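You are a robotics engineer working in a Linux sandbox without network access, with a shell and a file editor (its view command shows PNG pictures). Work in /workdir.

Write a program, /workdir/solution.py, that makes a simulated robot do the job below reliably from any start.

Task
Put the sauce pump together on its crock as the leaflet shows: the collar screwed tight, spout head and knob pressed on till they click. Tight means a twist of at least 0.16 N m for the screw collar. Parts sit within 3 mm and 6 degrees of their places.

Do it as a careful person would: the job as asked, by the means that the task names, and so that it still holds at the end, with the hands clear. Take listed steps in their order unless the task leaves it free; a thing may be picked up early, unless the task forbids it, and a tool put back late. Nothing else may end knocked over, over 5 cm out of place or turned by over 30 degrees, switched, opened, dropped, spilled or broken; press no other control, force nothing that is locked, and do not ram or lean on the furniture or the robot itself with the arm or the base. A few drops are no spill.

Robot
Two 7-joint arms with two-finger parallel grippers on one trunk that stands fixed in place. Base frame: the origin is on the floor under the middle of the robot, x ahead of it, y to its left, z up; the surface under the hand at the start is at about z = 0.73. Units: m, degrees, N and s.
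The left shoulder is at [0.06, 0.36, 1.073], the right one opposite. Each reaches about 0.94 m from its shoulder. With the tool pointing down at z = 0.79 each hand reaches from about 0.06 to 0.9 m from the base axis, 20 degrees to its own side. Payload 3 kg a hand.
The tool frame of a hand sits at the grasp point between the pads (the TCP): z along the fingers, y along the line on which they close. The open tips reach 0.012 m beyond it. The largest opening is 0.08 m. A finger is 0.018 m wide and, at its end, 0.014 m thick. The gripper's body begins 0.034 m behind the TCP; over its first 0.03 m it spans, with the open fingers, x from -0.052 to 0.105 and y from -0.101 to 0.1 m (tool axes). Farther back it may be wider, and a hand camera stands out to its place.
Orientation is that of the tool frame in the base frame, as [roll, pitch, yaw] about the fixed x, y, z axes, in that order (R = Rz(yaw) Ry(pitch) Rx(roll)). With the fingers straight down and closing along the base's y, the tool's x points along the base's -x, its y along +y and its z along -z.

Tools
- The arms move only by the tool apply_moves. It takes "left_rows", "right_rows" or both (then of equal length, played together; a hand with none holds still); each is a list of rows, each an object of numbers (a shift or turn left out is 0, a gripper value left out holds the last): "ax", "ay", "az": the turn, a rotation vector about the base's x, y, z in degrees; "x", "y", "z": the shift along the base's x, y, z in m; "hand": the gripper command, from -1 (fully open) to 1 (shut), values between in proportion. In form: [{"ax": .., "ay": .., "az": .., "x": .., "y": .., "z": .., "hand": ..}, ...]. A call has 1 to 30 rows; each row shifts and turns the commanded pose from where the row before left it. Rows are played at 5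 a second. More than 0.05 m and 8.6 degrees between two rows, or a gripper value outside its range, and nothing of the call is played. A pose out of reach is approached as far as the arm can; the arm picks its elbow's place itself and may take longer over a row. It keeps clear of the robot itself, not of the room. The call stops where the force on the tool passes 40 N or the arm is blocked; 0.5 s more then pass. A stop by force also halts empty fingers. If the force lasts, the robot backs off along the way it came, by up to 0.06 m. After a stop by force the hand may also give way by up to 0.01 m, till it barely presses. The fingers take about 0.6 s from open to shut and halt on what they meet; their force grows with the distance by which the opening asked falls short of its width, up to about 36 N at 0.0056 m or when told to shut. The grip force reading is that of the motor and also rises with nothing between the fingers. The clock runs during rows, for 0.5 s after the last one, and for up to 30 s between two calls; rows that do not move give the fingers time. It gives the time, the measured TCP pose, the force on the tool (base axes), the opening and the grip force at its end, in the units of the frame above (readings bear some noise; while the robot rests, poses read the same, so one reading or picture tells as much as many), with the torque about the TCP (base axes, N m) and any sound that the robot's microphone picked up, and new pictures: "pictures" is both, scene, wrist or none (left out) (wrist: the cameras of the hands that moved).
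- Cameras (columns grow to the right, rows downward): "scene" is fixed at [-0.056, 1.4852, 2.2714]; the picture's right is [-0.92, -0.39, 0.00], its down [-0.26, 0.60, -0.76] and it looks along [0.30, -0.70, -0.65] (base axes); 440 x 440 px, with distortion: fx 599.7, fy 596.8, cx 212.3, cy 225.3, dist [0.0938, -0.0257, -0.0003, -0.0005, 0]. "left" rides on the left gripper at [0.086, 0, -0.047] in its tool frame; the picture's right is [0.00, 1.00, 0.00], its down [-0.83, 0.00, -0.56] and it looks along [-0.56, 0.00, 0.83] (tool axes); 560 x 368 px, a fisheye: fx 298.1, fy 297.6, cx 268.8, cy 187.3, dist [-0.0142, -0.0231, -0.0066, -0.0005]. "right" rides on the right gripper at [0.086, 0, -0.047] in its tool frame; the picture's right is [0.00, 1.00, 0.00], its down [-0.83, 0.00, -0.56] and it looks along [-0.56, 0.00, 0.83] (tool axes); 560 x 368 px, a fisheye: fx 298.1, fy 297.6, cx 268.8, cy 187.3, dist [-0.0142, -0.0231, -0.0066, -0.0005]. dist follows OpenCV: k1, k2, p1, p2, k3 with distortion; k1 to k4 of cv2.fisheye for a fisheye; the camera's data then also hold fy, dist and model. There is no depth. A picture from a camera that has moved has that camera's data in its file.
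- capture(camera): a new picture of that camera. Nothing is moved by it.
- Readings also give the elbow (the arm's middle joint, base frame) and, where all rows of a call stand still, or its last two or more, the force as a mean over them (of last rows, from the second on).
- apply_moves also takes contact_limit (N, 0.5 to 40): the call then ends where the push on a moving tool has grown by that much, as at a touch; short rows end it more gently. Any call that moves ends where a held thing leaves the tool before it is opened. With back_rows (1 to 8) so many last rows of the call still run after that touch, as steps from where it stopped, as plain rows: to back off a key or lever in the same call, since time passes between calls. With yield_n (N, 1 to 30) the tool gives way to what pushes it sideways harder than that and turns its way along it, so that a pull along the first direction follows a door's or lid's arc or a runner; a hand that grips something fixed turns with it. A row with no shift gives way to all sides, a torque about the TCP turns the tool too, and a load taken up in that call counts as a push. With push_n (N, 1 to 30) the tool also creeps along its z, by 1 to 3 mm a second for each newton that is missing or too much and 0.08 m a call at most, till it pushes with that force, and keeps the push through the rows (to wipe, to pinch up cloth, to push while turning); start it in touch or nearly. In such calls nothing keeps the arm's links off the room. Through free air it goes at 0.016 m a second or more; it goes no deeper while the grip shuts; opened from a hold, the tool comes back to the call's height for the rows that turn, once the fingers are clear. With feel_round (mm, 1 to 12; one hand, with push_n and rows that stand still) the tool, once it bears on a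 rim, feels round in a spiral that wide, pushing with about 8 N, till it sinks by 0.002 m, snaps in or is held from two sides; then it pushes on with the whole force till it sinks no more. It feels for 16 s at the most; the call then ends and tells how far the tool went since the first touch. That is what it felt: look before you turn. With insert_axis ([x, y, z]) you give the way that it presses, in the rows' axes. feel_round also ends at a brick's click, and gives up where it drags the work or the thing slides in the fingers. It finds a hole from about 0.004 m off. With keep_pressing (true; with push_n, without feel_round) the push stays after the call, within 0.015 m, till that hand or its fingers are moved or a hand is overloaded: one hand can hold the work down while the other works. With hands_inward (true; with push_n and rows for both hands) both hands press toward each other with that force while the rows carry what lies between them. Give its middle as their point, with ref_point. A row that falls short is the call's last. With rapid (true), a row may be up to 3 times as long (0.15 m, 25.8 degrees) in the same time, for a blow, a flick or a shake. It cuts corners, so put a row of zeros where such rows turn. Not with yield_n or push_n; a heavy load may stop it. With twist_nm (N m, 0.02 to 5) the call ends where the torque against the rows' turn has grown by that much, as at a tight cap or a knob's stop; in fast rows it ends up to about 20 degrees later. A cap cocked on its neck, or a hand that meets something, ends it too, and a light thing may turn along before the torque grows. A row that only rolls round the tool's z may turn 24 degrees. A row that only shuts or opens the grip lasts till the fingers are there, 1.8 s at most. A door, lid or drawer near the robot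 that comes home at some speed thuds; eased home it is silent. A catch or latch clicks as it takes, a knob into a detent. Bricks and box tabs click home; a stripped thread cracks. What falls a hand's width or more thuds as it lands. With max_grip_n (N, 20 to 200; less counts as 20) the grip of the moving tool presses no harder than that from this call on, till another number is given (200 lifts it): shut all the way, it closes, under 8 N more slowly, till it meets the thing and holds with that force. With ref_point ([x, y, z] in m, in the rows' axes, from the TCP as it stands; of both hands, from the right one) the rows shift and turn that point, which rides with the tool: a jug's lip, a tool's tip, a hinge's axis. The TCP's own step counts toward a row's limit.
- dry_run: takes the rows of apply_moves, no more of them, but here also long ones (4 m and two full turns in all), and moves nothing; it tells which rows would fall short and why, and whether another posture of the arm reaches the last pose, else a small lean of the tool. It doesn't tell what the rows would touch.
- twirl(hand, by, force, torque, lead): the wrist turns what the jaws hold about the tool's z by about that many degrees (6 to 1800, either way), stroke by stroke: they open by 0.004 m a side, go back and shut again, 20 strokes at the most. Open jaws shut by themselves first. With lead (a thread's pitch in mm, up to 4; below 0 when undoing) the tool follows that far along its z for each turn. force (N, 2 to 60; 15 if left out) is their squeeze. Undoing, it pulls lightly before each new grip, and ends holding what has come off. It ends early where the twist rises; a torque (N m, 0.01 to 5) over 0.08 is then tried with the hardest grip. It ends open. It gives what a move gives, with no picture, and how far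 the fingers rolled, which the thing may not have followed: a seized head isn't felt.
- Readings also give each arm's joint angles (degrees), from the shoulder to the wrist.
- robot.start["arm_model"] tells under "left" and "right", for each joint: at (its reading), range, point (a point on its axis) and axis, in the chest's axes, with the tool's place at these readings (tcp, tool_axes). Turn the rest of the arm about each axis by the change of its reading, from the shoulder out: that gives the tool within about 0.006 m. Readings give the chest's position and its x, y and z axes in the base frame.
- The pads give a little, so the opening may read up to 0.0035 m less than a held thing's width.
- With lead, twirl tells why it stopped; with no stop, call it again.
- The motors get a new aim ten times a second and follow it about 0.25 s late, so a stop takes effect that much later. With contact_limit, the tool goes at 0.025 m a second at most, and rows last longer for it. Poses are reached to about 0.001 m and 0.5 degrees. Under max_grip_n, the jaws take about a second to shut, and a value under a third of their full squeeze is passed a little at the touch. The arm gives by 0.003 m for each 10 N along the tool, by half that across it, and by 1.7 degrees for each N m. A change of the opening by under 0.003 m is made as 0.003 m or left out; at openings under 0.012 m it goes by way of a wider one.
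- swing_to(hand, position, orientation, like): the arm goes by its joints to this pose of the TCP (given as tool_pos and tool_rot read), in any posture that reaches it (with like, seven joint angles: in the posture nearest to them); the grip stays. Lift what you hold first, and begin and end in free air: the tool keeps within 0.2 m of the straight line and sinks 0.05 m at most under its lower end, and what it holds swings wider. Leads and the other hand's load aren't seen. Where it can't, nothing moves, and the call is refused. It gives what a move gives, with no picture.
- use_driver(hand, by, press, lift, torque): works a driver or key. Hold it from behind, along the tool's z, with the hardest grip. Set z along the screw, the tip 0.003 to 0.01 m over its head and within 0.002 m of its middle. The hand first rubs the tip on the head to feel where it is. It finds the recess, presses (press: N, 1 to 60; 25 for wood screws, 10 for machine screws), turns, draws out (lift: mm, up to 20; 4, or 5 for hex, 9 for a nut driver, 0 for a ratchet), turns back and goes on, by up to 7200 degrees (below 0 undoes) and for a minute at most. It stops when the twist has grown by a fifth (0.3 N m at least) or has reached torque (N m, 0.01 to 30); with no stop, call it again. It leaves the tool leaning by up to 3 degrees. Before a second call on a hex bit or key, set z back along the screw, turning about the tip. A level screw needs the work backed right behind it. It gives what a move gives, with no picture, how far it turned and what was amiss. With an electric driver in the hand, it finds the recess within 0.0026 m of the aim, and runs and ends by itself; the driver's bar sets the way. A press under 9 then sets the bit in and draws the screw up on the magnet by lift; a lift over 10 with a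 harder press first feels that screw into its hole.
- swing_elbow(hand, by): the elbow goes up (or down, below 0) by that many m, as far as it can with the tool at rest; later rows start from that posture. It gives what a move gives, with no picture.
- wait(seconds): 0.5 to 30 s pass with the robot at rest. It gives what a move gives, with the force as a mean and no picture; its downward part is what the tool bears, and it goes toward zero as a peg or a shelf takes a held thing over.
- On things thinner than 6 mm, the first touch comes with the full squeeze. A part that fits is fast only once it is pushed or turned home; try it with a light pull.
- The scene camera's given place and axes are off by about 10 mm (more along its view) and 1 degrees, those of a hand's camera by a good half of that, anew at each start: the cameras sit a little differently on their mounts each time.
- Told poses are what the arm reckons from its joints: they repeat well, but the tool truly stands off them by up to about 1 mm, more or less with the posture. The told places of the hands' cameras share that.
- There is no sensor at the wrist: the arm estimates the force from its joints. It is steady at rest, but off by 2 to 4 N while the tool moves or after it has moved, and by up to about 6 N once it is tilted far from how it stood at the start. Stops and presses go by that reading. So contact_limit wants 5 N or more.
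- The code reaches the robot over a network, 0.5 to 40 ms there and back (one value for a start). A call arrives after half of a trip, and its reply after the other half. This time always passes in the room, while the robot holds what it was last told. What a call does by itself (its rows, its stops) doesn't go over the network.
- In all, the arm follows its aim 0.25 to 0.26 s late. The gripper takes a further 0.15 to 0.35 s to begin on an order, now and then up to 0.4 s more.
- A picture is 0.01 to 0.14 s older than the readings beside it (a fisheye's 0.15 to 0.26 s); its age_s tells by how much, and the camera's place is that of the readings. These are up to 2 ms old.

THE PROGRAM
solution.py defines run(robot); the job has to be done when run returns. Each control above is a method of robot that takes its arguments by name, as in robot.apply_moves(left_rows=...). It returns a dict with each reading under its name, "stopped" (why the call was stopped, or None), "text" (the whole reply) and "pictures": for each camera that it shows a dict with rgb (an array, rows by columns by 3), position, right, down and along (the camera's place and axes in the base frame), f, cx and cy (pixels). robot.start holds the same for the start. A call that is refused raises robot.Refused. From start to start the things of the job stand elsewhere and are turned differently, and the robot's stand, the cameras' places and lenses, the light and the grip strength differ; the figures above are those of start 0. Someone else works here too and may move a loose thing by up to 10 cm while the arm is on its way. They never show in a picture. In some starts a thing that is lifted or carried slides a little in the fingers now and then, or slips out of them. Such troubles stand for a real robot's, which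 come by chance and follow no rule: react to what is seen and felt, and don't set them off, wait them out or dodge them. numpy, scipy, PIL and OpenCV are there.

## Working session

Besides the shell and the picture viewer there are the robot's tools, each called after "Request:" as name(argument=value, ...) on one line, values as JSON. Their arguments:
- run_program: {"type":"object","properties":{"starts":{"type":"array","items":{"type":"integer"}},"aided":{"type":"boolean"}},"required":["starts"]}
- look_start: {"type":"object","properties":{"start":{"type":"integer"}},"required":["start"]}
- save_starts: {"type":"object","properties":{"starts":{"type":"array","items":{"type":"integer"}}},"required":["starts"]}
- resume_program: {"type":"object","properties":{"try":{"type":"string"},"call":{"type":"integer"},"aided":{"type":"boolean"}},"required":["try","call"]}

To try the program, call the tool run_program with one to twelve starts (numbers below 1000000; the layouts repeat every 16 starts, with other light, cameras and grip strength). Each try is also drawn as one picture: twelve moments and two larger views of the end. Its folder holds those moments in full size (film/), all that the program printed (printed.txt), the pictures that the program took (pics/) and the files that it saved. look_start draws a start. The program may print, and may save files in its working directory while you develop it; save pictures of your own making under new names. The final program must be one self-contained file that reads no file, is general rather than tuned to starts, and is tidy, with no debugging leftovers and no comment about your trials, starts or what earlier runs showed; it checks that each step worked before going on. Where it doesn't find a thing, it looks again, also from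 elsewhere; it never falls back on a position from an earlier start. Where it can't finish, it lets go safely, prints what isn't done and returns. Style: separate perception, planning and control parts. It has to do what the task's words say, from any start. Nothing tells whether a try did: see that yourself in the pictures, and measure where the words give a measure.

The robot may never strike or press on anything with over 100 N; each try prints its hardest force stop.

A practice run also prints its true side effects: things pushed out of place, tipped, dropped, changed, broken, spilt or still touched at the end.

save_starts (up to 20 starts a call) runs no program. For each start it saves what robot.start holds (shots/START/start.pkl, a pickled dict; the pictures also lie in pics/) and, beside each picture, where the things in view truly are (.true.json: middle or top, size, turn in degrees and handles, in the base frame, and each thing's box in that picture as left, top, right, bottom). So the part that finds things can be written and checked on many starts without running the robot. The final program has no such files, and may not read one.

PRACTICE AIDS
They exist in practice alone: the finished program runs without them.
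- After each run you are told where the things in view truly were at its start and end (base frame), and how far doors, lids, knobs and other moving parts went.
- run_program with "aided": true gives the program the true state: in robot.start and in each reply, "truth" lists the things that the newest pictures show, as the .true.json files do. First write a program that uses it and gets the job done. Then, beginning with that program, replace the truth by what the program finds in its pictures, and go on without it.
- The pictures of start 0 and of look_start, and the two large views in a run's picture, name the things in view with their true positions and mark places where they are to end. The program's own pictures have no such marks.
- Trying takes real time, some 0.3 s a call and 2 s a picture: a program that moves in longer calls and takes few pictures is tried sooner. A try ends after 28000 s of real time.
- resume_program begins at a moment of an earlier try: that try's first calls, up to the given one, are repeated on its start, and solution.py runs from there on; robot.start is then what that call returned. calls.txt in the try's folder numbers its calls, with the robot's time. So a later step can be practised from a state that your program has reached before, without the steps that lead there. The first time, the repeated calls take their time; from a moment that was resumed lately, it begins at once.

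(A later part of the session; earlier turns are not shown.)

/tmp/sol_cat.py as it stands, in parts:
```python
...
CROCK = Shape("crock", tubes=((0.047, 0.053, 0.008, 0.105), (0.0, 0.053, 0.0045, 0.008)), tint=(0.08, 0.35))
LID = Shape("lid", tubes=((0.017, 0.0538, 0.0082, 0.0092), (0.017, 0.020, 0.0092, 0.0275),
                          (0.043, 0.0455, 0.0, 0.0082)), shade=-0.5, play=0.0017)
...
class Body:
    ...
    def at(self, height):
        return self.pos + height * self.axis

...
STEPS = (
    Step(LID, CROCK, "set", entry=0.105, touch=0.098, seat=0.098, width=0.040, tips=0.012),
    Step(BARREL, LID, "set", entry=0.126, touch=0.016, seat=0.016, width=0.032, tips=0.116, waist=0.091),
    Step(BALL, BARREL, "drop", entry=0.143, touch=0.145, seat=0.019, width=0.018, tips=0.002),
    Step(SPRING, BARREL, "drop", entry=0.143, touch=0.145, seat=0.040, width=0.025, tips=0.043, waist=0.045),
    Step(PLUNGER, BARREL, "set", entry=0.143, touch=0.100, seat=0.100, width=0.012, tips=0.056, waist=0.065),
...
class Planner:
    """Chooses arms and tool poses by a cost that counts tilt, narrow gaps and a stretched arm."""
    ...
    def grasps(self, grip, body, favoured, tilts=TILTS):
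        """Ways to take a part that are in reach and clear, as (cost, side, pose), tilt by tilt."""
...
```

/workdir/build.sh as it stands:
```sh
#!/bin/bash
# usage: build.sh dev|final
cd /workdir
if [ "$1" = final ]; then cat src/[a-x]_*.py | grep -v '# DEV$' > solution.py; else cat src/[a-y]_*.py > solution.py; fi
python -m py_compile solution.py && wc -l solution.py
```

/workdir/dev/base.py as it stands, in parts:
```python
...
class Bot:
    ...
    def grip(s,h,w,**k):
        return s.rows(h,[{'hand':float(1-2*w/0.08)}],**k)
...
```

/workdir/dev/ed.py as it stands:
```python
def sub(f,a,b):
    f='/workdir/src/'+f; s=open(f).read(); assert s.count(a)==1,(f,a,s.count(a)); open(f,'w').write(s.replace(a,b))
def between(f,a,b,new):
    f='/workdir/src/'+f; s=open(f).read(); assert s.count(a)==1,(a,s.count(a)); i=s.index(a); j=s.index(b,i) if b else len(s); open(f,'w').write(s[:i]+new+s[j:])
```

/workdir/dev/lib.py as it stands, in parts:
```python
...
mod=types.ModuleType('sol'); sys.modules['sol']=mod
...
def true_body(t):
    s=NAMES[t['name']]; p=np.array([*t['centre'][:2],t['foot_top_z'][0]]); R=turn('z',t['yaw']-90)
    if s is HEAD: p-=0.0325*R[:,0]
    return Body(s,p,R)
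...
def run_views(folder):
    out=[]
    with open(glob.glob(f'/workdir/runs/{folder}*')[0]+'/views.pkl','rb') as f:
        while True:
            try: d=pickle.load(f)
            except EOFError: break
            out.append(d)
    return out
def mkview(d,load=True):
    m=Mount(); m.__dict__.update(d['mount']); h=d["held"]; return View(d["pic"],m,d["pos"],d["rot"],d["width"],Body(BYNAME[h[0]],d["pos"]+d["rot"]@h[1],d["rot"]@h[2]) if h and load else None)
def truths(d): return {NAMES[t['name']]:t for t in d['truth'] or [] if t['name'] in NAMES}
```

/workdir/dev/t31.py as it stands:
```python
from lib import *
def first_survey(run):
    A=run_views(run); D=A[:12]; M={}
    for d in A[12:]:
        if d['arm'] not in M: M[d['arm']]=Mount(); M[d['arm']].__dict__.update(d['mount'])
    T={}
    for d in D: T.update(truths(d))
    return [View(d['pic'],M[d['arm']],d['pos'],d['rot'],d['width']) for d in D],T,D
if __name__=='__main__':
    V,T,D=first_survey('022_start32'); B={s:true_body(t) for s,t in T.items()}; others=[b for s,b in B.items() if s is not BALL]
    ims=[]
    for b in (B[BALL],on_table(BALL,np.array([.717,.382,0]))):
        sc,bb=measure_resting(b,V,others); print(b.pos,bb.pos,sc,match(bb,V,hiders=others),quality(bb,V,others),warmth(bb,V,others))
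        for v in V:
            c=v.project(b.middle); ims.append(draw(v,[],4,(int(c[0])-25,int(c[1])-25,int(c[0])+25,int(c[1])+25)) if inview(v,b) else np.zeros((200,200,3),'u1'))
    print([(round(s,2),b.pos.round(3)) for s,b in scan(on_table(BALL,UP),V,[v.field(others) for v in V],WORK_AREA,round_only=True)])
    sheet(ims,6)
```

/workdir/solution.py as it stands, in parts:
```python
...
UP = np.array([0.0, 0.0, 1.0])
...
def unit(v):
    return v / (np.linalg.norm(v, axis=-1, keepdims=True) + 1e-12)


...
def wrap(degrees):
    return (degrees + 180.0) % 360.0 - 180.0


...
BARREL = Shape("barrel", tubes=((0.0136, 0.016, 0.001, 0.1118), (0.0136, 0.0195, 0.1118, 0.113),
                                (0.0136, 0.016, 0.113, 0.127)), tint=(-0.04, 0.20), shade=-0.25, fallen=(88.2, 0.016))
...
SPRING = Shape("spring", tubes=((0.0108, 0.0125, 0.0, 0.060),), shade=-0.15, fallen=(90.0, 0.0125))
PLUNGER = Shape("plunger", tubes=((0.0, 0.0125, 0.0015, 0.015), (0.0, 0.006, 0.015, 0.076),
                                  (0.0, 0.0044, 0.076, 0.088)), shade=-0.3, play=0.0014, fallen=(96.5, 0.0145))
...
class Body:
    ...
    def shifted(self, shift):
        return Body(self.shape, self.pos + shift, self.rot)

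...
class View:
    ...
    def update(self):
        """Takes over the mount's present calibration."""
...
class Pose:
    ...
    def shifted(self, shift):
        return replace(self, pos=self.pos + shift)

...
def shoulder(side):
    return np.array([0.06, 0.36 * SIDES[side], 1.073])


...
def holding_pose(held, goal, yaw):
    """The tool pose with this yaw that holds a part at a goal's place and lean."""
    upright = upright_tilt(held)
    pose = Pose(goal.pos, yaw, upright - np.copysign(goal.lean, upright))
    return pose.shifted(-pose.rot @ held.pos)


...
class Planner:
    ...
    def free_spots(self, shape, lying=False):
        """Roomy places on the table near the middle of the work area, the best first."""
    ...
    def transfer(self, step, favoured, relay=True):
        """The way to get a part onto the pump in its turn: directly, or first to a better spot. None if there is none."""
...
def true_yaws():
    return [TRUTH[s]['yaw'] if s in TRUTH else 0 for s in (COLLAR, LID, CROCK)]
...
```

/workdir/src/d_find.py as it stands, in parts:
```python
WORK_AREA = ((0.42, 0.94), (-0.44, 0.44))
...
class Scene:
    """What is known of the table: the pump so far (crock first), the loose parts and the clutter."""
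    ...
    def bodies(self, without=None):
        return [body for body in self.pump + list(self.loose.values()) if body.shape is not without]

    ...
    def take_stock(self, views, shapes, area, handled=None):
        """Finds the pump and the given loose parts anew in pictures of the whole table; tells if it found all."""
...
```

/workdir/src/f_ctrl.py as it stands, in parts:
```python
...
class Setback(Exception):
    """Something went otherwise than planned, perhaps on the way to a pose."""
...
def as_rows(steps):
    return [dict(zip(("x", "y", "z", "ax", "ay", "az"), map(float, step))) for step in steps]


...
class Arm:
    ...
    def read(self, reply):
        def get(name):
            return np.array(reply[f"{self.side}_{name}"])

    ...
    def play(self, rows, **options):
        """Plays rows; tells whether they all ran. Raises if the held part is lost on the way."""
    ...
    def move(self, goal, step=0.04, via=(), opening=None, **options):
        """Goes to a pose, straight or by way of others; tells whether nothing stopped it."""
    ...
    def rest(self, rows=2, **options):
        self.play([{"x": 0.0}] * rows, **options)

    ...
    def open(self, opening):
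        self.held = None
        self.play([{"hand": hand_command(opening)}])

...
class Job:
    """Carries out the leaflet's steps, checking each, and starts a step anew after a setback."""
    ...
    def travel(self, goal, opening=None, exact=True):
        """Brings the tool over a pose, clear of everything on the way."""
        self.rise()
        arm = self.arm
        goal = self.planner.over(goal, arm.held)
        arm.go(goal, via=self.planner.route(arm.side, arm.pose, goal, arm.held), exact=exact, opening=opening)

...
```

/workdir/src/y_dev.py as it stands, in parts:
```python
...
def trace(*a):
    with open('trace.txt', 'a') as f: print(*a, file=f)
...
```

```bash
cd /workdir; cat > dev/crock.py <<'EOF'
import pickle,sys,numpy as np
def load(p):
    out=[]
    with open(p,'rb') as f:
        while True:
            try: out.append(pickle.load(f))
            except EOFError: return out
if __name__=='__main__':
  for run in sys.argv[1:]:
    T=load(run+'/truths.pkl'); last=None; print(run)
    for n,r in T:
        t={x['name']:x for x in r.get('truth') or []}
        if 'sauce crock' in t:
            c=t['sauce crock']; cur=np.array([c['centre'][0]*1000,c['centre'][1]*1000,c['yaw']])
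            if last is not None and np.abs(cur-last).max()>1.5:
                s='left' if r['left_tool_pos'][2]<r['right_tool_pos'][2] else 'right'
                print('  ',n,(cur-last).round(),c['tilt'],s,'F',r[s+'_force'],'T',r[s+'_ft_torque'][2],'w',r[s+'_grip_width']); last=cur
            if last is None: last=cur
EOF
python dev/crock.py runs/024_start111 runs/024_start100 runs/024_start107;  for r in 111 100 107; do grep -h -A1 "stroke" runs/024_start$r/trace.txt | grep -v '^--\||  |  |' | cut -c1-330; done
```

```text
runs/024_start111
   205 [ 4.  2. -7.] 0 right F [3.0, 1.9, 23.4] T 0.08 w 0.0487
   235 [ 1.  0. -3.] 0 right F [-1.9, 0.1, 22.0] T 0.06 w 0.0482
   251 [ 1.  1. -2.] 0 right F [-2.6, -1.7, 21.4] T 0.14 w 0.0482
   274 [ 0.  1. -2.] 0 right F [-3.6, -2.2, 24.0] T 0.2 w 0.0482
   276 [ 2.  0. -7.] 0 right F [1.2, -0.1, 21.4] T 0.28 w 0.0482
   278 [ 0. -1. -4.] 0 right F [1.6, 0.6, 21.1] T 0.42 w 0.0482
   279 [ 0.  1. -3.] 0 right F [1.5, -1.1, 22.5] T 0.3 w 0.0482
runs/024_start100
   202 [ 3. -1. -2.] 0 left F [-0.7, 2.8, 21.9] T 0.09 w 0.049
   217 [ 2. -1. -5.] 0 left F [3.9, 0.6, 20.8] T 0.0 w 0.0486
   220 [-2.  0. -1.] 0 left F [-0.6, -2.0, 2.1] T 0.0 w 0.0637
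   232 [ 2.  0. -3.] 0 left F [2.3, 2.0, 21.6] T 0.17 w 0.0486
   269 [ 0.  0. -2.] 0 left F [-4.6, 3.0, 21.2] T 0.16 w 0.0483
   272 [ 1. -2. -4.] 0 left F [-1.8, 1.2, 22.0] T 0.36 w 0.0483
   275 [ 0.  0. -2.] 0 left F [0.8, -0.8, 1.7] T 0.09 w 0.0483
runs/024_start107
   211 [ 0.  2. -2.] 0 right F [-2.8, -4.6, 23.7] T 0.12 w 0.0488
   226 [ 3.  2. -5.] 0 right F [-0.2, 1.9, 22.9] T 0.07 w 0.0485
   239 [ 0. -3.  0.] 0 right F [-0.2, 1.3, 0.4] T -0.02 w 0.0483
   241 [ 3.  2. -4.] 0 right F [-0.8, 3.0, 22.1] T 0.18 w 0.0483
   254 [ 0. -2. -1.] 0 right F [0.9, 0.1, -0.3] T 0.08 w 0.0483
   256 [ 2.  1. -3.] 0 right F [-0.9, 1.7, 22.0] T 0.15 w 0.0483
   279 [ 1.  0. -2.] 0 right F [-3.8, -3.8, 21.6] T 0.35 w 0.0483
   281 [ 0.  0. -2.] 0 right F [-1.3, -1.3, 21.6] T 0.47 w 0.0483
  stroke 1044 240.0 False 0.8833 
  stroke 804 240.0 False 0.8833 
  stroke 564 240.0 False 0.8834 
  stroke 324 240.0 False 0.8833 
  stroke 84 166.5 True 0.8833 6 9 -7 -1 -2 -1 2 15 20 36 28 37 42 30
    yaws collar, lid, crock -6 -6 -6 -6 -6 -6 -6 -6 -6 -5 -7 -5 -6 -6 | 0 0 0 0 0 0 0 -1 0 -3 -6 -5 -6 -6 | 0 0 0 0 0 0 0 0 -1 -1 -6 0 -4 -3 |
  stroke 1044 240.0 False 0.8825 
  stroke 804 240.0 False 0.8833 
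  stroke 564 240.0 False 0.8826 
  stroke 324 240.0 False 0.8826 
  stroke 84 154.5 True 0.8825 0 7 -1 9 5 13 16 21 39 36 42 38
    yaws collar, lid, crock -6 -6 -6 -6 -6 -6 -6 -5 -6 -6 -6 -6 | 0 0 0 0 0 0 0 0 -1 -4 -2 -6 | 0 0 0 0 0 0 -1 0 -1 -3 -1 0 |
  stroke 1044 240.0 False 0.883 
  stroke 804 240.0 False 0.8829 
  stroke 564 240.0 False 0.883 
  stroke 324 240.0 False 0.8831 
  stroke 84 142.5 True 0.8833 14 8 16 17 22 21 38 35 48 47
    yaws collar, lid, crock -6 -6 -6 -6 -6 -6 -6 -6 -5 -6 | 0 0 0 0 0 0 0 -1 0 -2 | 0 0 0 0 0 0 0 -1 0 -2 |
```

```bash
cd /workdir; cat > dev/crock2.py <<'EOF'
from crock import *
T=load(sys.argv[1]+'/truths.pkl'); a,b=int(sys.argv[2]),int(sys.argv[3]); s=sys.argv[4]
for n,r in T:
    if a<=n<=b:
        t={x['name']:x for x in r.get('truth') or []}
        g=lambda k:(np.array(t[k]['centre'][:2])*1000).round().astype(int).tolist()+[t[k]['yaw'],t[k]['tilt']] if k in t else None
        print(n,(np.array(r[s+'_tool_pos'])*1000).round(1),r[s+'_tool_rot'],r[s+'_force'],r[s+'_ft_torque'],r[s+'_grip_width'],g('sauce crock'),g('crock lid'),g('screw collar'))
EOF
cd dev; python crock2.py ../runs/024_start111 200 208 right;python crock2.py ../runs/024_start111 216 223 right; python crock2.py ../runs/024_start107 222 228 right;  python crock2.py ../runs/024_start100 213 220 left
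```

```text
200 [723.5 -11.2 891. ] [-180.0, -0.1, -2.4] [-1.3, 0.1, 0.3] [0.16, -0.02, 0.0] 0.0641 [722, -11, -62.0, 0] [722, -11, -116.0, 0] [722, -11, 70.0, 0]
201 [723.6 -11.  883.4] [-179.9, -0.2, -2.4] [-1.6, 0.5, 3.1] [0.02, -0.05, 0.02] 0.0641 [722, -11, -62.0, 0] [722, -11, -116.0, 0] [722, -11, 70.0, 0]
202 [723.  -11.2 883.5] [-179.8, 0.3, -2.4] [-0.8, -1.1, -0.1] [0.15, -0.05, -0.02] 0.0641 [722, -11, -62.0, 0] [722, -11, -116.0, 0] [722, -11, 70.0, 0]
203 [723.  -11.2 883.4] [-179.8, 0.3, -2.4] [-0.7, -1.1, -0.1] [0.14, -0.02, -0.04] 0.049 [722, -11, -62.0, 0] [722, -11, -116.0, 0] [722, -11, 70.0, 0]
204 [723.3 -11.  883.3] [-179.8, 0.0, -2.5] [-8.9, -5.9, 21.3] [0.01, 0.08, -0.08] 0.049 [722, -11, -62.0, 0] [722, -11, -116.0, 0] [722, -11, 70.0, 0]
205 [724.9  -8.9 883.3] [179.3, 0.8, 133.2] [3.0, 1.9, 23.4] [-0.14, 0.25, 0.08] 0.0487 [725, -9, -69.0, 0] [725, -9, -123.0, 0] [725, -9, -152.0, 0]
206 [725.2  -8.9 883.3] [179.4, 0.6, 118.6] [-1.5, 1.1, 23.3] [-0.06, 0.09, 0.09] 0.0487 [725, -9, -69.0, 0] [725, -9, -123.0, 0] [725, -9, -167.0, 0]
207 [723.1 -10.7 883.4] [179.7, 0.4, 117.8] [1.7, 1.8, 1.2] [0.09, -0.03, -0.02] 0.0487 [724, -10, -69.0, 0] [723, -11, -124.0, 0] [723, -11, -168.0, 0]
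208 [722.7 -11.8 883.6] [180.0, 0.0, 117.8] [0.0, -0.8, 1.0] [0.15, 0.2, -0.06] 0.0636 [724, -10, -69.0, 0] [723, -11, -124.0, 0] [723, -11, -168.0, 0]
216 [724.7 -11.4 891.4] [-180.0, 0.3, -2.3] [1.3, -0.9, 0.2] [0.06, 0.21, 0.02] 0.0636 [724, -10, -69.0, 0] [723, -11, -124.0, 0] [723, -11, -168.0, 0]
217 [724.  -11.6 885.6] [-179.9, 0.3, -2.3] [-0.4, 1.2, 0.0] [-0.15, 0.01, 0.0] 0.0636 [724, -10, -69.0, 0] [723, -11, -124.0, 0] [723, -11, -168.0, 0]
218 [723.5 -11.3 885.4] [179.8, -0.1, -2.2] [0.6, 2.8, 1.5] [-0.25, 0.13, -0.08] 0.0485 [724, -10, -69.0, 0] [723, -11, -123.0, 0] [723, -11, -168.0, 0]
219 [723.8 -11.1 885.3] [179.8, -0.4, -2.3] [-8.2, -2.5, 22.1] [-0.34, 0.34, -0.09] 0.0485 [724, -10, -69.0, 0] [723, -10, -123.0, 0] [723, -10, -168.0, 0]
220 [725.1 -10.2 883.3] [-179.9, 0.4, 133.5] [-3.5, 1.0, 21.7] [-0.32, 0.1, 0.07] 0.0485 [724, -10, -70.0, 0] [725, -10, -125.0, 0] [725, -10, -32.0, 0]
221 [725.1 -10.1 883.3] [-179.9, 0.3, 118.6] [-1.9, -0.4, 20.3] [-0.21, 0.21, 0.1] 0.0485 [724, -10, -70.0, 0] [725, -10, -125.0, 0] [725, -10, -47.0, 0]
222 [724.4 -10.7 883.5] [-179.8, 0.2, 118.3] [1.0, 2.7, 2.0] [-0.07, -0.01, -0.02] 0.0485 [724, -10, -70.0, 0] [724, -10, -125.0, 0] [724, -10, -47.0, 0]
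223 [724.4 -11.5 883.8] [-179.8, 0.3, 117.8] [0.3, 0.9, 3.6] [0.02, 0.13, -0.08] 0.0636 [724, -10, -70.0, 0] [724, -11, -125.0, 0] [724, -11, -47.0, 0]
222 [535.5  69.4 892.2] [-179.9, -0.2, 12.1] [0.4, 0.3, 0.6] [0.08, 0.01, 0.05] 0.0637 [535, 72, 79.0, 0] [535, 71, 77.0, 0] [535, 71, 146.0, 0]
223 [535.5  70.  885.3] [179.9, 0.3, 12.1] [0.0, -0.5, 0.8] [0.12, 0.02, -0.01] 0.0637 [535, 72, 79.0, 0] [535, 71, 77.0, 0] [535, 71, 146.0, 0]
224 [535.3  70.5 885.2] [179.9, 0.3, 12.1] [-0.1, -0.4, 0.6] [0.12, -0.01, 0.0] 0.0485 [535, 72, 79.0, 0] [535, 71, 77.0, 0] [535, 71, 146.0, 0]
225 [535.1  70.8 885.3] [179.8, 0.0, 12.1] [-5.9, -6.6, 22.4] [0.01, 0.0, -0.02] 0.0485 [535, 72, 79.0, 0] [535, 71, 77.0, 0] [535, 71, 146.0, 0]
226 [536.9  74.1 882.9] [179.5, 0.6, 147.6] [-0.2, 1.9, 22.9] [-0.18, 0.15, 0.07] 0.0485 [537, 74, 75.0, 0] [538, 74, 73.0, 0] [538, 74, -78.0, 0]
227 [537.   74.2 882.9] [179.3, 0.6, 132.8] [-1.3, 2.4, 21.4] [-0.09, -0.09, 0.08] 0.0485 [537, 74, 75.0, 0] [538, 74, 73.0, 0] [538, 74, -92.0, 0]
228 [536.   72.2 883.1] [179.7, 0.6, 132.2] [1.7, 2.8, 1.8] [0.04, 0.01, -0.03] 0.0485 [537, 73, 74.0, 0] [537, 72, 72.0, 0] [537, 72, -93.0, 0]
213 [772.6  47.2 891. ] [179.9, 0.1, -113.8] [1.8, -0.8, 0.6] [0.06, 0.15, 0.04] 0.064 [774, 48, -96.0, 0] [773, 48, 165.0, 0] [773, 48, -130.0, 0]
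214 [773.2  46.2 885.6] [179.9, 0.1, -113.8] [1.9, -0.6, 1.3] [0.09, 0.14, 0.04] 0.064 [774, 48, -96.0, 0] [773, 48, 165.0, 0] [773, 48, -130.0, 0]
215 [773.   46.6 885.3] [-179.7, -0.1, -113.5] [1.6, 0.0, 0.8] [0.0, 0.08, 0.02] 0.0486 [774, 48, -96.0, 0] [774, 48, 165.0, 0] [774, 48, -130.0, 0]
216 [773.1  46.5 885.3] [-179.6, -0.2, -113.5] [-6.7, 4.0, 22.7] [0.14, 0.41, 0.01] 0.0486 [774, 48, -96.0, 0] [774, 48, 165.0, 0] [774, 48, -130.0, 0]
217 [776.5  45.9 883.4] [-179.6, -0.6, 21.8] [3.9, 0.6, 20.8] [0.26, 0.28, 0.0] 0.0486 [776, 47, -101.0, 0] [776, 47, 160.0, 0] [776, 47, 5.0, 0]
218 [776.4  45.8 883.3] [-179.6, -1.0, 6.7] [6.8, -3.6, 19.1] [0.37, -0.16, -0.07] 0.0486 [776, 47, -101.0, 0] [776, 47, 160.0, 0] [776, 47, -10.0, 0]
219 [774.   46.3 883.7] [-179.6, -0.7, 6.6] [3.4, -2.9, 2.2] [0.25, -0.24, -0.09] 0.0486 [775, 47, -102.0, 0] [774, 47, 159.0, 0] [774, 47, -10.0, 0]
220 [772.8  46.8 882.8] [-179.8, -0.2, 6.6] [-0.6, -2.0, 2.1] [0.22, -0.16, 0.0] 0.0637 [774, 47, -102.0, 0] [773, 48, 159.0, 0] [773, 48, -10.0, 0]
```

```bash
cd /workdir; cat > dev/strokes.py <<'EOF'
import glob,re,sys,numpy as np
from crock import load
for f in sorted(sum([glob.glob(f'/workdir/runs/{p}*/trace.txt') for p in sys.argv[1:]],[])):
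    L=open(f).read().split('\n')
    for i,l in enumerate(L):
        if l.startswith('  stroke') and len(l.split())>5:
            w=l.split(); y=L[i+1].split('crock')[1].split('|'); lid=np.cumsum([int(x) for x in y[1].split()]); cr=np.cumsum([int(x) for x in y[2].split()])
            print(f.split('/')[-2][4:].ljust(9),w[1].rjust(4),w[2].rjust(6),w[3][0],' '.join(f'{t:>3}'+('*' if a<=-3 else ' ') for t,a in zip(w[5:],lid)),'| lid',lid[-1],'crock',cr[-1])
EOF
cd dev; python strokes.py 021 022 023 024; python - <<'EOF'
from crock import *
import glob
for run in sorted(glob.glob('/workdir/runs/02[34]*')):
    T=load(run+'/truths.pkl'); out=[]
    for (n0,a),(n,r) in zip(T,T[1:]):
        for s,sy in (('left',.36),('right',-.36)):
            if s+'_force' in a and s+'_force' in r and r[s+'_force'][2]-a[s+'_force'][2]>15 and .047<r[s+'_grip_width']<.05:
                d=np.array(r[s+'_tool_pos'][:2])-[.06,sy]; R=np.linalg.norm(d); u=d/R; F=np.subtract(r[s+'_force'],a[s+'_force'])[:2]
                out.append([R,F@u,F@[-u[1],u[0]]*np.sign(sy)])
    print(run[-8:],len(out),np.mean(out,0).round(2),np.std(out,0).round(1)[1:])
EOF
```

```text
start1      84  124.5 T   4   15   23   40   21   40   42  | lid -2 crock -1
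start2      84  142.5 T  -8    0   -4    6   13   17   34   55*  11*  32* | lid -16 crock -9
start36     84  154.5 T   2   -3   -6    3    5   19   30   32   32   40*  46*  28* | lid -16 crock -2
start37     84  142.5 T -18   -8   15    1   29   17   35   51*  39*  31* | lid -18 crock -2
start46     84  142.5 T   5    8   19   23   26   29   46   26*  20*  30* | lid -19 crock -1
start19     84  142.5 T   6    7    8   19   20   21   47   33*  31*  34* | lid -18 crock -7
start22     84  124.5 T  16   24   25   43   33   27*  41* | lid -4 crock 0
start23     84  130.5 T   8    8   27   30   39   41   45*  40* | lid -13 crock -2
start32     84  142.5 T  15   11   11   18   26   23   29   24   45*  66* | lid -8 crock -3
start100    84  154.5 T   0    7   -1    9    5   13   16   21   39   36*  42*  38* | lid -13 crock -6
start104    84  124.5 T   9   20   39   42   40   36   49* | lid -6 crock -1
start105    84  130.5 T  17   13    9   24   35   43   42   40* | lid -5 crock -2
start106    84  124.5 T  13   26   20   35   45   48   48  | lid -1 crock 0
start107    84  142.5 T  14    8   16   17   22   21   38   35   48   47* | lid -3 crock -3
start108    84  142.5 T   1    2   -4    5    9   18   22   63   45*  59* | lid -13 crock -5
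start109    84  142.5 T  12    1    8   21   27   21   27   36*  40*  43* | lid -12 crock -8
start111    84  166.5 T   6    9   -7   -1   -2   -1    2   15   20   36*  28*  37*  42*  30* | lid -27 crock -15
_start19 5 [ 0.74 -7.21  0.45] [1.3 0.9]
_start22 5 [ 0.67 -7.84  0.06] [0.9 0.6]
_start23 4 [ 0.61 -7.    0.22] [1.7 0.4]
_start32 2 [ 0.73 -8.98  0.36] [0.1 0. ]
start100 5 [ 0.78 -8.24  0.31] [1.6 0.1]
start104 3 [ 0.71 -7.12  0.51] [1.5 0.5]
start105 5 [ 0.67 -7.96 -0.23] [0.9 0.6]
start106 3 [ 0.63 -5.67  0.24] [0.7 0.4]
start107 5 [ 0.64 -8.45  0.6 ] [0.7 1.1]
start108 5 [ 0.64 -9.1   0.5 ] [0.4 0.1]
start109 5 [ 0.59 -7.58  0.82] [1.  0.2]
start111 5 [ 0.75 -8.86  0.79] [1.4 0.4]
```

```bash
cd /workdir/dev; python - <<'EOF'
from ed import *
between('f_ctrl.py','    def stroke(self','\n\nclass Job','''    def bear_down(self, push, drawn_in):
        """Takes up a lasting push. The arm bows outward under a push, so it is drawn in by as much."""
        inward = unit((shoulder(self.side) - self.pos) * [1, 1, 0])
        self.play(as_rows(np.outer([0.5, 0.5, 0.0, 0.0, 0.0], drawn_in * inward)), push_n=push, keep_pressing=True)

    def stroke(self, free, most):
        """Turns the gripped collar clockwise, pressing so that the lid doesn't turn along: briskly for the
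        free angle, then feeling the twist. Gives the angle turned and whether the collar came tight."""
        press = {"push_n": 22, "keep_pressing": True}
        turned, twists, tight = 7.5 * int(np.clip(free, 0, most) / 7.5), [0.0], False
        self.bear_down(press["push_n"], 0.0018)
        self.play([{"az": -7.5}] * round(turned / 7.5), **press)
        yaws = [true_yaws()]  # DEV
        while turned + 6 <= most and not tight:
            angle = 3.0 if max(twists) > 0.22 else 6.0
            self.play([{"az": -angle}], **press)
            yaws.append(true_yaws())  # DEV
            turned += angle
            twists.append(self.torque[2])
            tight = sum(twists[-8:]) / 8 > 0.28 or sum(twists[-16:]) / 16 > 0.21
        trace("  stroke", round(free), turned, tight, self.pos[2], " ".join(f"{t * 100:.0f}" for t in twists[1:]))  # DEV
        trace("    yaws collar, lid, crock", *(" ".join(f"{a:.0f}" for a in row) + " |" for row in wrap(np.diff(yaws, axis=0).T)))  # DEV
        self.bear_down(1, -0.0018)
        return turned, tight
''')
EOF
cat > /workdir/src/z_test.py <<'EOF'

_take = Job.take
TOPPLE = {}
def _topple_take(self, transfer):
    _take(self, transfer)
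    shape, arm = transfer.grip.shape, self.arm
    if TOPPLE.pop(shape, None):
        _, spot = 0, next(self.planner.free_spots(shape))
        pose = holding_pose(arm.held, spot, arm.pose.yaw)
        self.travel(pose)
        low = replace(pose, tilt=pose.tilt + 28).shifted(0.03 * UP)
        arm.move(replace(arm.pose, tilt=low.tilt)); arm.move(low)
        arm.open(0.08); arm.rest(5)
        raise Setback("test: dropped")
Job.take = _topple_take
TOPPLE.update({BARREL: 1, SPRING: 1, PLUNGER: 1})
EOF
cd ..; cat src/[a-z]_*.py > solution.py; python -m py_compile solution.py; sed -n 1,3p build.sh
```

```text
#!/bin/bash
# usage: build.sh dev|final
cd /workdir
```

Request:
run_program(starts=[111,107], aided=true)

```text
start 111: the program ran to its end; ended at 987 s after 536 calls; force stops 0; side effects: none; picture: runs/025_start111/film.png
truly, at the start (base frame, m): sauce crock middle [0.721, -0.011, 0.782], turned -62.0 degrees; crock lid middle [0.727, 0.157, 0.744], turned -103.0 degrees; pump barrel middle [0.735, -0.213, 0.794], turned -124.0 degrees; valve ball middle [0.643, -0.127, 0.739], turned -86.0 degrees; pump spring middle [0.6, 0.07, 0.76], turned -64.0 degrees; pump plunger middle [0.838, -0.267, 0.774], turned 19.0 degrees; screw collar middle [0.501, -0.037, 0.747], turned 77.0 degrees; spout head middle [0.739, -0.142, 0.747], turned -77.0 degrees; push knob middle [0.613, 0.132, 0.74], turned -43.0 degrees; crank grip middle [0.6, 0.325, 0.752], turned -90.0 degrees; crank nut middle [0.67, 0.325, 0.741], turned -90.0 degrees; small parts board middle [0.55, -0.187, 0.742], turned -90.0 degrees; large tier middle [0.56, -0.397, 0.743], turned -90.0 degrees; can lid middle [0.65, 0.43, 0.743], turned -90.0 degrees; churn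 crank middle [0.55, 0.435, 0.753], turned -90.0 degrees; fountain basin middle [0.73, -0.382, 0.745], turned -90.0 degrees
truly, at the end (base frame, m): sauce crock middle [0.726, -0.007, 0.782], turned -69.0 degrees; crock lid middle [0.726, -0.008, 0.842], turned -129.0 degrees; pump barrel middle [0.726, -0.008, 0.809], turned -121.0 degrees; pump spring middle [0.726, -0.008, 0.8], turned -137.0 degrees; pump plunger middle [0.726, -0.008, 0.874], turned -128.0 degrees; screw collar middle [0.726, -0.008, 0.859], turned 57.0 degrees; spout head middle [0.696, -0.019, 0.924], turned -69.0 degrees; push knob middle [0.726, -0.008, 0.942], turned -71.0 degrees; tier spacer middle [0.54, -0.527, 0.738], turned -90.0 degrees; churn crank middle [0.55, 0.435, 0.753], turned -90.0 degrees; large tier middle [0.56, -0.397, 0.743], turned -90.0 degrees; tier spacer middle [0.54, -0.607, 0.738], turned -90.0 degrees; crank grip middle [0.6, 0.325, 0.752], turned -90.0 degrees; can lid middle [0.65, 0.43, 0.743], turned -90.0 degrees; churn bridge middle [0.65, 0.54, 0.737], turned 0.0 degrees
Setback: the right arm doesn't reach [0.74 0.14 1.01]
Setback: test: dropped
Setback: test: dropped
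The pump is put together.

start 107: the program ran to its end; ended at 502 s after 199 calls; force stops 0; side effects: none; picture: runs/025_start107/film.png
truly, at the start (base frame, m): sauce crock middle [0.534, 0.07, 0.782], turned 82.0 degrees; crock lid middle [0.754, 0.132, 0.744], turned 101.0 degrees; pump barrel middle [0.774, -0.108, 0.794], turned 67.0 degrees; valve ball middle [0.715, -0.003, 0.739], turned -176.0 degrees; pump spring middle [0.612, -0.053, 0.76], turned 31.0 degrees; pump plunger middle [0.589, -0.307, 0.774], turned -49.0 degrees; screw collar middle [0.633, -0.149, 0.747], turned -6.0 degrees; spout head middle [0.507, -0.064, 0.747], turned -168.0 degrees; push knob middle [0.629, 0.19, 0.74], turned -43.0 degrees; small parts board middle [0.55, -0.187, 0.742], turned -90.0 degrees; large tier middle [0.56, -0.397, 0.743], turned -90.0 degrees; crank grip middle [0.6, 0.325, 0.752], turned -90.0 degrees; crank nut middle [0.67, 0.325, 0.741], turned -90.0 degrees; churn crank middle [0.55, 0.435, 0.753], turned -90.0 degrees; fountain basin middle [0.73, -0.382, 0.745], turned -90.0 degrees; can lid middle [0.65, 0.43, 0.743], turned -90.0 degrees
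truly, at the end (base frame, m): sauce crock middle [0.534, 0.07, 0.782], turned 82.0 degrees; crock lid middle [0.535, 0.069, 0.842], turned 78.0 degrees; pump barrel middle [0.632, 0.02, 0.748], turned 134.0 degrees; valve ball middle [0.715, -0.003, 0.739], turned -176.0 degrees; pump spring middle [0.612, -0.053, 0.76], turned 31.0 degrees; pump plunger middle [0.589, -0.307, 0.774], turned -49.0 degrees; screw collar middle [0.633, -0.149, 0.747], turned -6.0 degrees; spout head middle [0.507, -0.064, 0.747], turned -168.0 degrees; push knob middle [0.629, 0.19, 0.74], turned -43.0 degrees; tier spacer middle [0.54, -0.527, 0.738], turned -90.0 degrees; churn crank middle [0.55, 0.435, 0.753], turned -90.0 degrees; large tier middle [0.56, -0.397, 0.743], turned -90.0 degrees; tier spacer middle [0.54, -0.607, 0.738], turned -90.0 degrees; crank grip middle [0.6, 0.325, 0.752], turned -90.0 degrees; can lid middle [0.65, 0.43, 0.743], turned -90.0 degrees; churn bridge middle [0.65, 0.54, 0.737], turned 0.0 degrees
Setback: test: dropped
Setback: there is no clear way to take the barrel
Setback: there is no clear way to take the barrel
Setback: there is no clear way to take the barrel
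Setback: there is no clear way to take the barrel
Not done: barrel, ball, spring, plunger, collar, spout head, knob
```

```bash
cd /workdir; grep -v "cands\|>> call.*driven\|held\|  rest\|both\|pump 0\.\|survey \(crock\|lid\|ball\|collar\|knob\|spout\)\|TRUTH" runs/025_start111/trace.txt | cut -c1-170 | head -90; echo; grep -v "cands\|TRUTH" runs/025_start107/trace.txt | sed -n '28,62p' | cut -c1-150; cd dev; python crock.py ../runs/025_start111; python strokes.py 025
```

```text
   survey barrel err [ 0.7 -1.2  0.5]  #27
   survey plunge err [ 1.  -0.2  0.2]  #27
   survey spring err [-0.5 -0.3 -0.1]  #27
   >> call 29 t=None every row is in reach
   >> call 30 t=None every row is in reach
TAKE lid left -48 0 4 None
  grip 0.0396 [-1.  -0.1  0.4]
  aim [ 1.1  0.1 11.5]
  short 0.4 [ 0.2 -1.4 -2.2] True
     at lid err [-1.1 -0.8  0.4]  #49
     seated 0.60 dz 0.6 lid err [-1.2 -1.1  0. ]  #54
   >> call 58 t=None every row is in reach
   >> call 59 t=None every row is in reach
TAKE barrel right 43 0 4 None
  grip 0.0305 [ 0.4 -0.1  0.8]
   >> call 72 t=148.6 right hand out of reach, approached as far as the arm can: row 10 (row 10: the arm is stretched; short by 0.017 m and 0.0 degrees)
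   >> call 73 t=149.3 right hand out of reach, approached as far as the arm can: row 1 (row 1: the arm is stretched; short by 0.027 m and 0.0 degrees)
   >> call 74 t=150.0 right hand out of reach, approached as far as the arm can: row 1 (row 1: the arm is stretched; short by 0.027 m and 0.0 degrees)
SETBACK the right arm doesn't reach [0.74 0.14 1.01]
   >> call 75 t=None taken
   >> call 76 t=None taken
   survey plunge err [ 1.  -0.1  0.1]  #102
   survey spring err [-0.5 -0.8 -0. ]  #102
   >> call 110 t=None every row is in reach
   >> call 111 t=None every row is in reach
TAKE barrel right 80 0 0 None
  grip 0.0302 [-0.1 -0.   0.1]
  aim [  0.6  -0.2 114.1]
  short 0.2 [-1.8 -0.9  4.8] False
     at barrel err [ 0.3 -0.1  0.2]  #131
     seated 0.75 dz 0.3 barrel err [0.5 0.1 0. ]  #136
  bore ball 0.001
   >> call 139 t=None every row is in reach
   >> call 140 t=None every row is in reach
TAKE ball right 59 0 0 None
  grip 0.0163 [-0.1 -0.5 -0.1]
  aim [-0.2  0.   1.1]
  short -0.3 [1.7 0.5 0.7] False
     at ball err [1.  0.5 0.8]  TILT 2 #159
   >> call 160 t=323.2 heard: thud
  bore ball 0.09
  bore spring 0.01
   >> call 167 t=None every row is in reach
   >> call 168 t=None every row is in reach
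TAKE spring right 97 0 1 None
  grip 0.024 [-0.2 -0.   0.1]
SETBACK test: dropped
   >> call 186 t=None taken
   >> call 187 t=None taken
   survey barrel err [ 0.3 -0.3  0. ]  #216
   survey plunge err [ 1.  -0.1  0.1]  #216
   survey spring err [-0.8 -1.  -0.5]  TILT 90 #216
  bore spring 0.009
   >> call 219 t=None every row is in reach
   >> call 220 t=None every row is in reach
TAKE spring right 98 40 13 None
  grip 0.024 [0.2 0.8 0.2]
     ADOPTED spring err [ 0.5 -0.8  0.4]  #236
  aim [-1.  -0.1 33.4]
  short 0.3 [-2.4  1.5 -1.4] False
     at spring err [ 0.6 -0.7  1.3]  TILT 2 #240
  bore spring 0.177
   >> call 250 t=None every row is in reach
   >> call 251 t=None every row is in reach
TAKE plunger right 176 5 8 None
  grip 0.0113 [-0.5 -0.1 -0.3]
SETBACK test: dropped
   >> call 269 t=None taken
   >> call 270 t=None taken
STRAIGHTEN left [ 30.4 -53.2 -43.2 150.5 -34.3  76.4   9.8]
   to [-19.5 -38.1  -0.8 152.8  -0.7  65.2 -20.1] [0.3803 0.4794 1.08  ]
   survey barrel err [-0.5 -0.8  0. ]  #300
   survey plunge err [ 0.1 -0.4 -0.4]  TILT 97 #300
   >> call 301 t=None every row is in reach
   >> call 302 t=None every row is in reach
TAKE plunger right 176 40 16 None
  grip 0.0108 [ 0.2 -0.3  0.4]
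  aim [ 0.1  0.  47.6]
  short -0.8 [-2.3  0.   3.4] False
     at plunge err [-0.2 -0.5 -0.8]  #322
STRAIGHTEN right [-143.1   58.   132.5  149.6  -39.    80.4   14.6]
   to [-19.4 -38.2  -1.1 152.8  -0.7  65.2 -19.9] [ 0.3798 -0.4801  1.0803]
     seated 0.61 dz -0.6 plunge err [ 1.8 -0.2  0. ]  #331
   >> call 332 t=None every row is in reach
   >> call 333 t=None every row is in reach
TAKE collar right 67 0 0 None
  grip 0.0492 [ 0.5 -0.4 -0. ]
  aim [ 0.1  0.4 71.6]
  short 0.1 [-1.  -0.1 -0.4] True
     at collar err [ 0.5 -0.9  0.1]  #353

   rest 0.73 barrel err [-0.5 -0.2  0. ]  #61
   rest 0.70 barrel err [-1.2 -0.8  0.6]  #64
     both barrel err [-0.6 -0.2  0. ]  #64
  grip 0.0304 [0.  0.  0.2]
   >> call 73 t=150.3 right hand out of reach, approached as far as the arm can: row 1 (row 1: the arm is stretched; short by 0.0 m and 6.0 degrees)
   >> call 74 t=151.0 right hand out of reach, approached as far as the arm can: row 1 (row 1: the arm is stretched; short by 0.027 m and 6.0 degrees)
   >> call 75 t=152.3 heard: thud
SETBACK test: dropped
   >> call 77 t=None taken
   >> call 78 t=None taken
STRAIGHTEN left [ 31.3 -54.1 -44.  150.7 -35.2  76.6  10.8]
   to [-19.5 -38.   -1.  152.7  -0.5  65.3 -20.1] [0.3801 0.4796 1.0803]
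   survey crock err [-0.2 -1.2 -0.5]  #106
   survey lid err [-0.8 -0.3  0. ]  #106
   survey collar err [-0.2 -0.8  0. ]  #106
   survey knob err [ 0.2 -0.9 -0.1]  #106
   survey barrel err [ 0.2 -0.9 -0.1]  TILT 88 #106
   survey spout  err [-0.9 -1.1  0.2] spin -0.3 #106
   survey plunge err [-0.7 -1.1  0.3]  #106
   survey spring err [-0.2 -0.1 -0.1]  #106
   survey ball err [ 0.1 -0.9  0. ]  #106
SETBACK there is no clear way to take the barrel
   >> call 107 t=None taken
   >> call 108 t=None taken
   survey crock err [-0.  -1.3 -0.5]  #135
   survey lid err [-0.8 -0.3  0. ]  #135
   survey collar err [-0.3 -0.9  0.1]  #135
   survey knob err [ 0.1 -1.  -0.1]  #135
   survey barrel err [ 0.2 -0.8 -0.2]  TILT 88 #135
   survey spout  err [-1.  -1.   0.1] spin -0.4 #135
   survey plunge err [-0.7 -1.2  0.3]  #135
   survey spring err [-0.3  0.   0. ]  #135
   survey ball err [ 0.  -1.1  0. ]  #135
SETBACK there is no clear way to take the barrel
   >> call 136 t=None taken
../runs/025_start111
   383 [ 2.  1. -2.] 0 right F [-1.8, 3.9, 21.6] T 0.02 w 0.0485
   435 [ 2.  3. -3.] 0 right F [-2.5, 2.6, 19.6] T 0.39 w 0.0482
   438 [ 0.  0. -2.] 0 right F [-1.4, -0.1, 23.4] T 0.35 w 0.0482
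start111    84  136.5 T   1    9    9   16   20   22   39   38   33*  35*  31* | lid -10 crock -4
```

View /workdir/runs/025_start107/film.png

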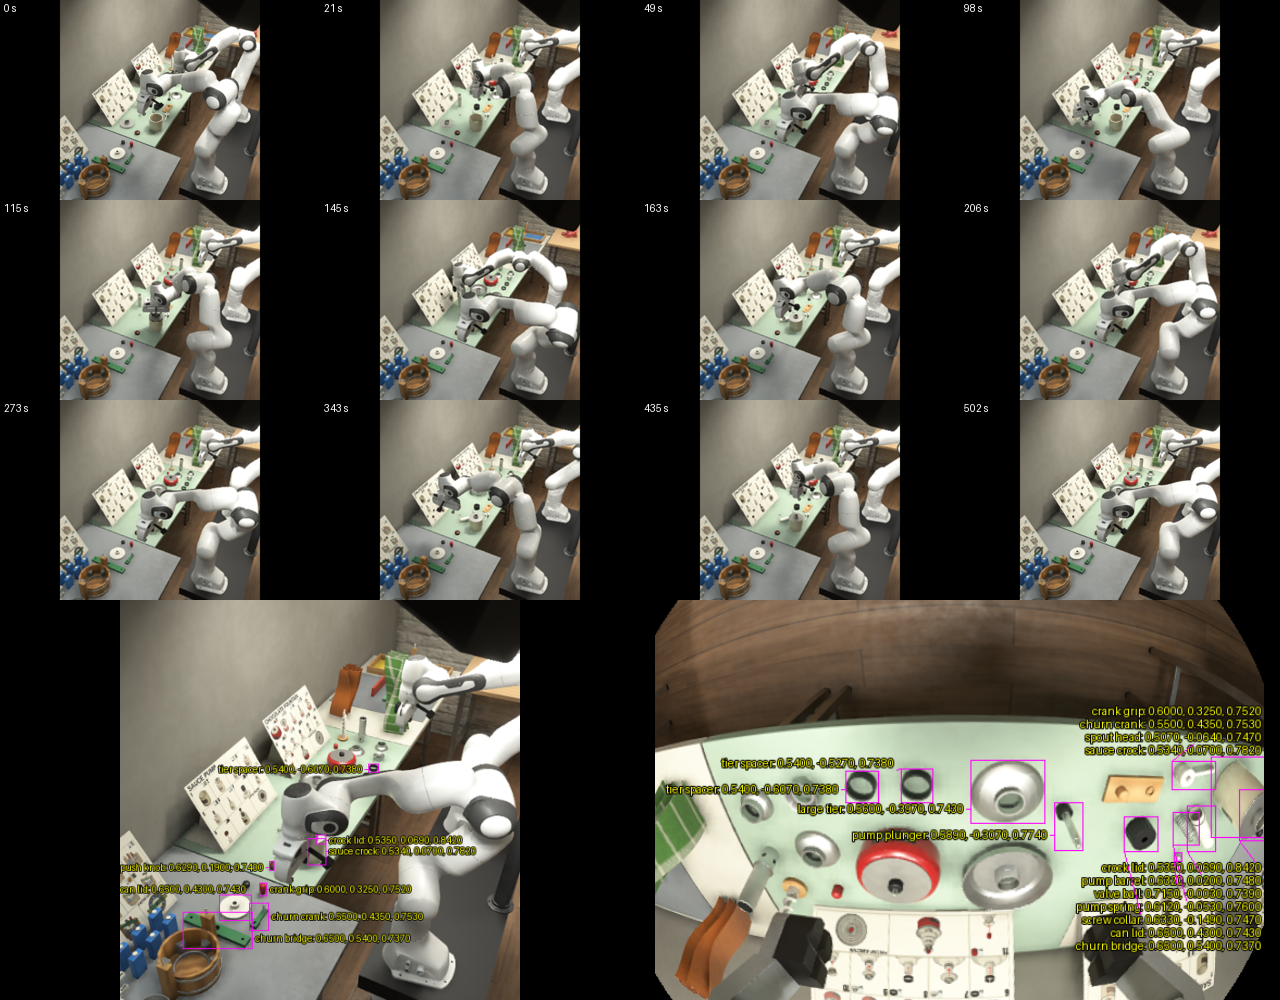

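```bash
cd /workdir; grep -h -B3 -A3 SLIP runs/024_start105/trace.txt | cut -c1-220; cd dev; python crock2.py ../runs/024_start105 176 183 right | cut -c1-150; python crock2.py ../runs/024_start105 176 183 left | cut -c1-50; cat t13.py; grep -h "ADOPT" ../runs/02[1-4]*/trace.txt | wc -l
```

```text
     both collar err [-0.3  0.2 -0.6]  #171
  grip 0.0492 [ 0.3  0.2 -0.3]
   >> call 178 t=288.1 stopped in row 1 (right hand): the held thing left the tool; the commanded pose is now the measured one
SLIP [0.70759318 0.00160115 0.75971686] 0.0 0.0492
SETBACK the collar slipped out of the fingers
   >> call 179 t=None taken
   >> call 180 t=None taken
176 [708.3   2.8 765.2] [-180.0, -4.8, -113.7] [0.3, 1.5, 1.3] [-0.16, -0.05, -0.06] 0.0492 [596, -46, 99.0, 0] [596, -45, -15.0, 0] [708, 2, 175.0, 0
177 [708.5   2.3 785.9] [-180.0, -4.8, -113.7] [0.0, 0.2, 0.4] [0.02, -0.07, -0.03] 0.0499 [596, -46, 99.0, 0] [596, -45, -15.0, 0] [705, 4, 170.0, 4]
178 [707.9   2.3 795.2] [-180.0, -4.8, -113.7] [0.7, 0.0, 0.4] [0.04, 0.01, -0.08] 0.0 [596, -46, 99.0, 0] [596, -45, -15.0, 0] [706, 5, 170.0, 0]
176 [ 380.1  481.  1079.5] [179.9, 0.1, 179.9] [2.
177 [ 380.2  481.  1079.5] [179.9, 0.1, 179.9] [2.
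178 [ 380.2  481.  1079.5] [179.9, 0.1, 179.9] [2.
from lib import *
for f in SURV[int(sys.argv[1])::2]:
    V,M,T,B,d=stock(f); S=Scene(); S.pump=[B['crock']]; S.loose={b.shape:b for n,b in B.items() if n!='crock'}; S.clutter=Clutter(V,S.bodies()); P=Planner(S)
    S.label=label=heading(T['crock'].rot[:,0]); side='left'; out=f.split('/')[-2][4:]; t0=time.time()
    show=lambda st,t:f" | {st.shape.name[:4]} "+('NONE' if t is None else f"{t.side[0]}{t.grasp.tilt:+.0f} c{t.cost:.0f}{' RELAY' if t.spot else ''}{' pin' if t.grip is PIN_GRIP else ''}")
    for i,st in enumerate(STEPS):
        if st.shape is PLUNGER:
            for l in STEPS[i+1:]:
                t=P.transfer(l,side)
                if t is None or t.spot: out+=show(l,t)+' early'
                if t and t.spot: S.loose[l.shape]=t.spot
        for k in range(2):
            t=P.transfer(st,side); out+=show(st,t)
            if t is None or not t.spot: break
            S.loose[st.shape]=t.spot
        if t: side=t.side
        del S.loose[st.shape]
        if st.way!='drop': S.pump.append(Body(st.shape,S.pump[0].pos+st.seat*UP,turn('z',label)))
    print(out,round(time.time()-t0),flush=True)
11Traceback (most recent call last):
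  File "/workdir/dev/crock2.py", line 7, in <module>
    print(n,(np.array(r[s+'_tool_pos'])*1000).round(1),r[s+'_tool_rot'],r[s+'_force'],r[s+'_ft_torque'],r[s+'_grip_width'],g('sauce crock'),g('crock lid'),g('screw collar'))
                      ~^^^^^^^^^^^^^^^
KeyError: 'right_tool_pos'
Traceback (most recent call last):
  File "/workdir/dev/crock2.py", line 7, in <module>
    print(n,(np.array(r[s+'_tool_pos'])*1000).round(1),r[s+'_tool_rot'],r[s+'_force'],r[s+'_ft_torque'],r[s+'_grip_width'],g('sauce crock'),g('crock lid'),g('screw collar'))
                      ~^^^^^^^^^^^^^^^
KeyError: 'left_tool_pos'
```

```bash
cd /workdir/dev; cat > t39.py <<'EOF'
from t31 import *
mod.trace=lambda *a:None
A=run_views('025_start107'); V=[mkview(d) for d in A[-12:]]
S=Scene(); T={}
for d in A[-12:]: T.update(truths(d))
S.pump=[true_body(T[CROCK]),true_body(T[LID])]; S.calibrated=True
print(S.take_stock(V,[s.shape for s in STEPS[1:]],WORK_AREA,BARREL)); P=Planner(S); b=S.loose[BARREL]; print(b.pos,b.at(.127),b.heading)
pickle.dump((S.label,[(x.shape.name,x.pos,x.rot) for x in S.bodies()],S.clutter.__dict__),open('/tmp/s107.pkl','wb'))
for w in (.02,.04,.0635,.091,.11):
    st=replace(STEPS[1],waist=w); print(w,[(t,[(round(c),s[0],round(p.yaw)) for c,s,p in g[:2]]) for t,g in zip((0,15,-13,25,40),P.grasps(st,b,'left',(0,15,-13,25,40))) if g])
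EOF
python t39.py
```

```text
True
[0.67347824 0.06735395 0.74588551] [ 0.59090744 -0.02905742  0.74987454] -130.57815722360627
0.02 [(15, [(38, 'l', 49)]), (-13, [(42, 'l', -131), (42, 'l', -131)]), (25, [(28, 'l', 49)]), (40, [(42, 'l', 49)])]
0.04 [(40, [(67, 'l', 49)])]
0.0635 []
0.091 []
0.11 []
```

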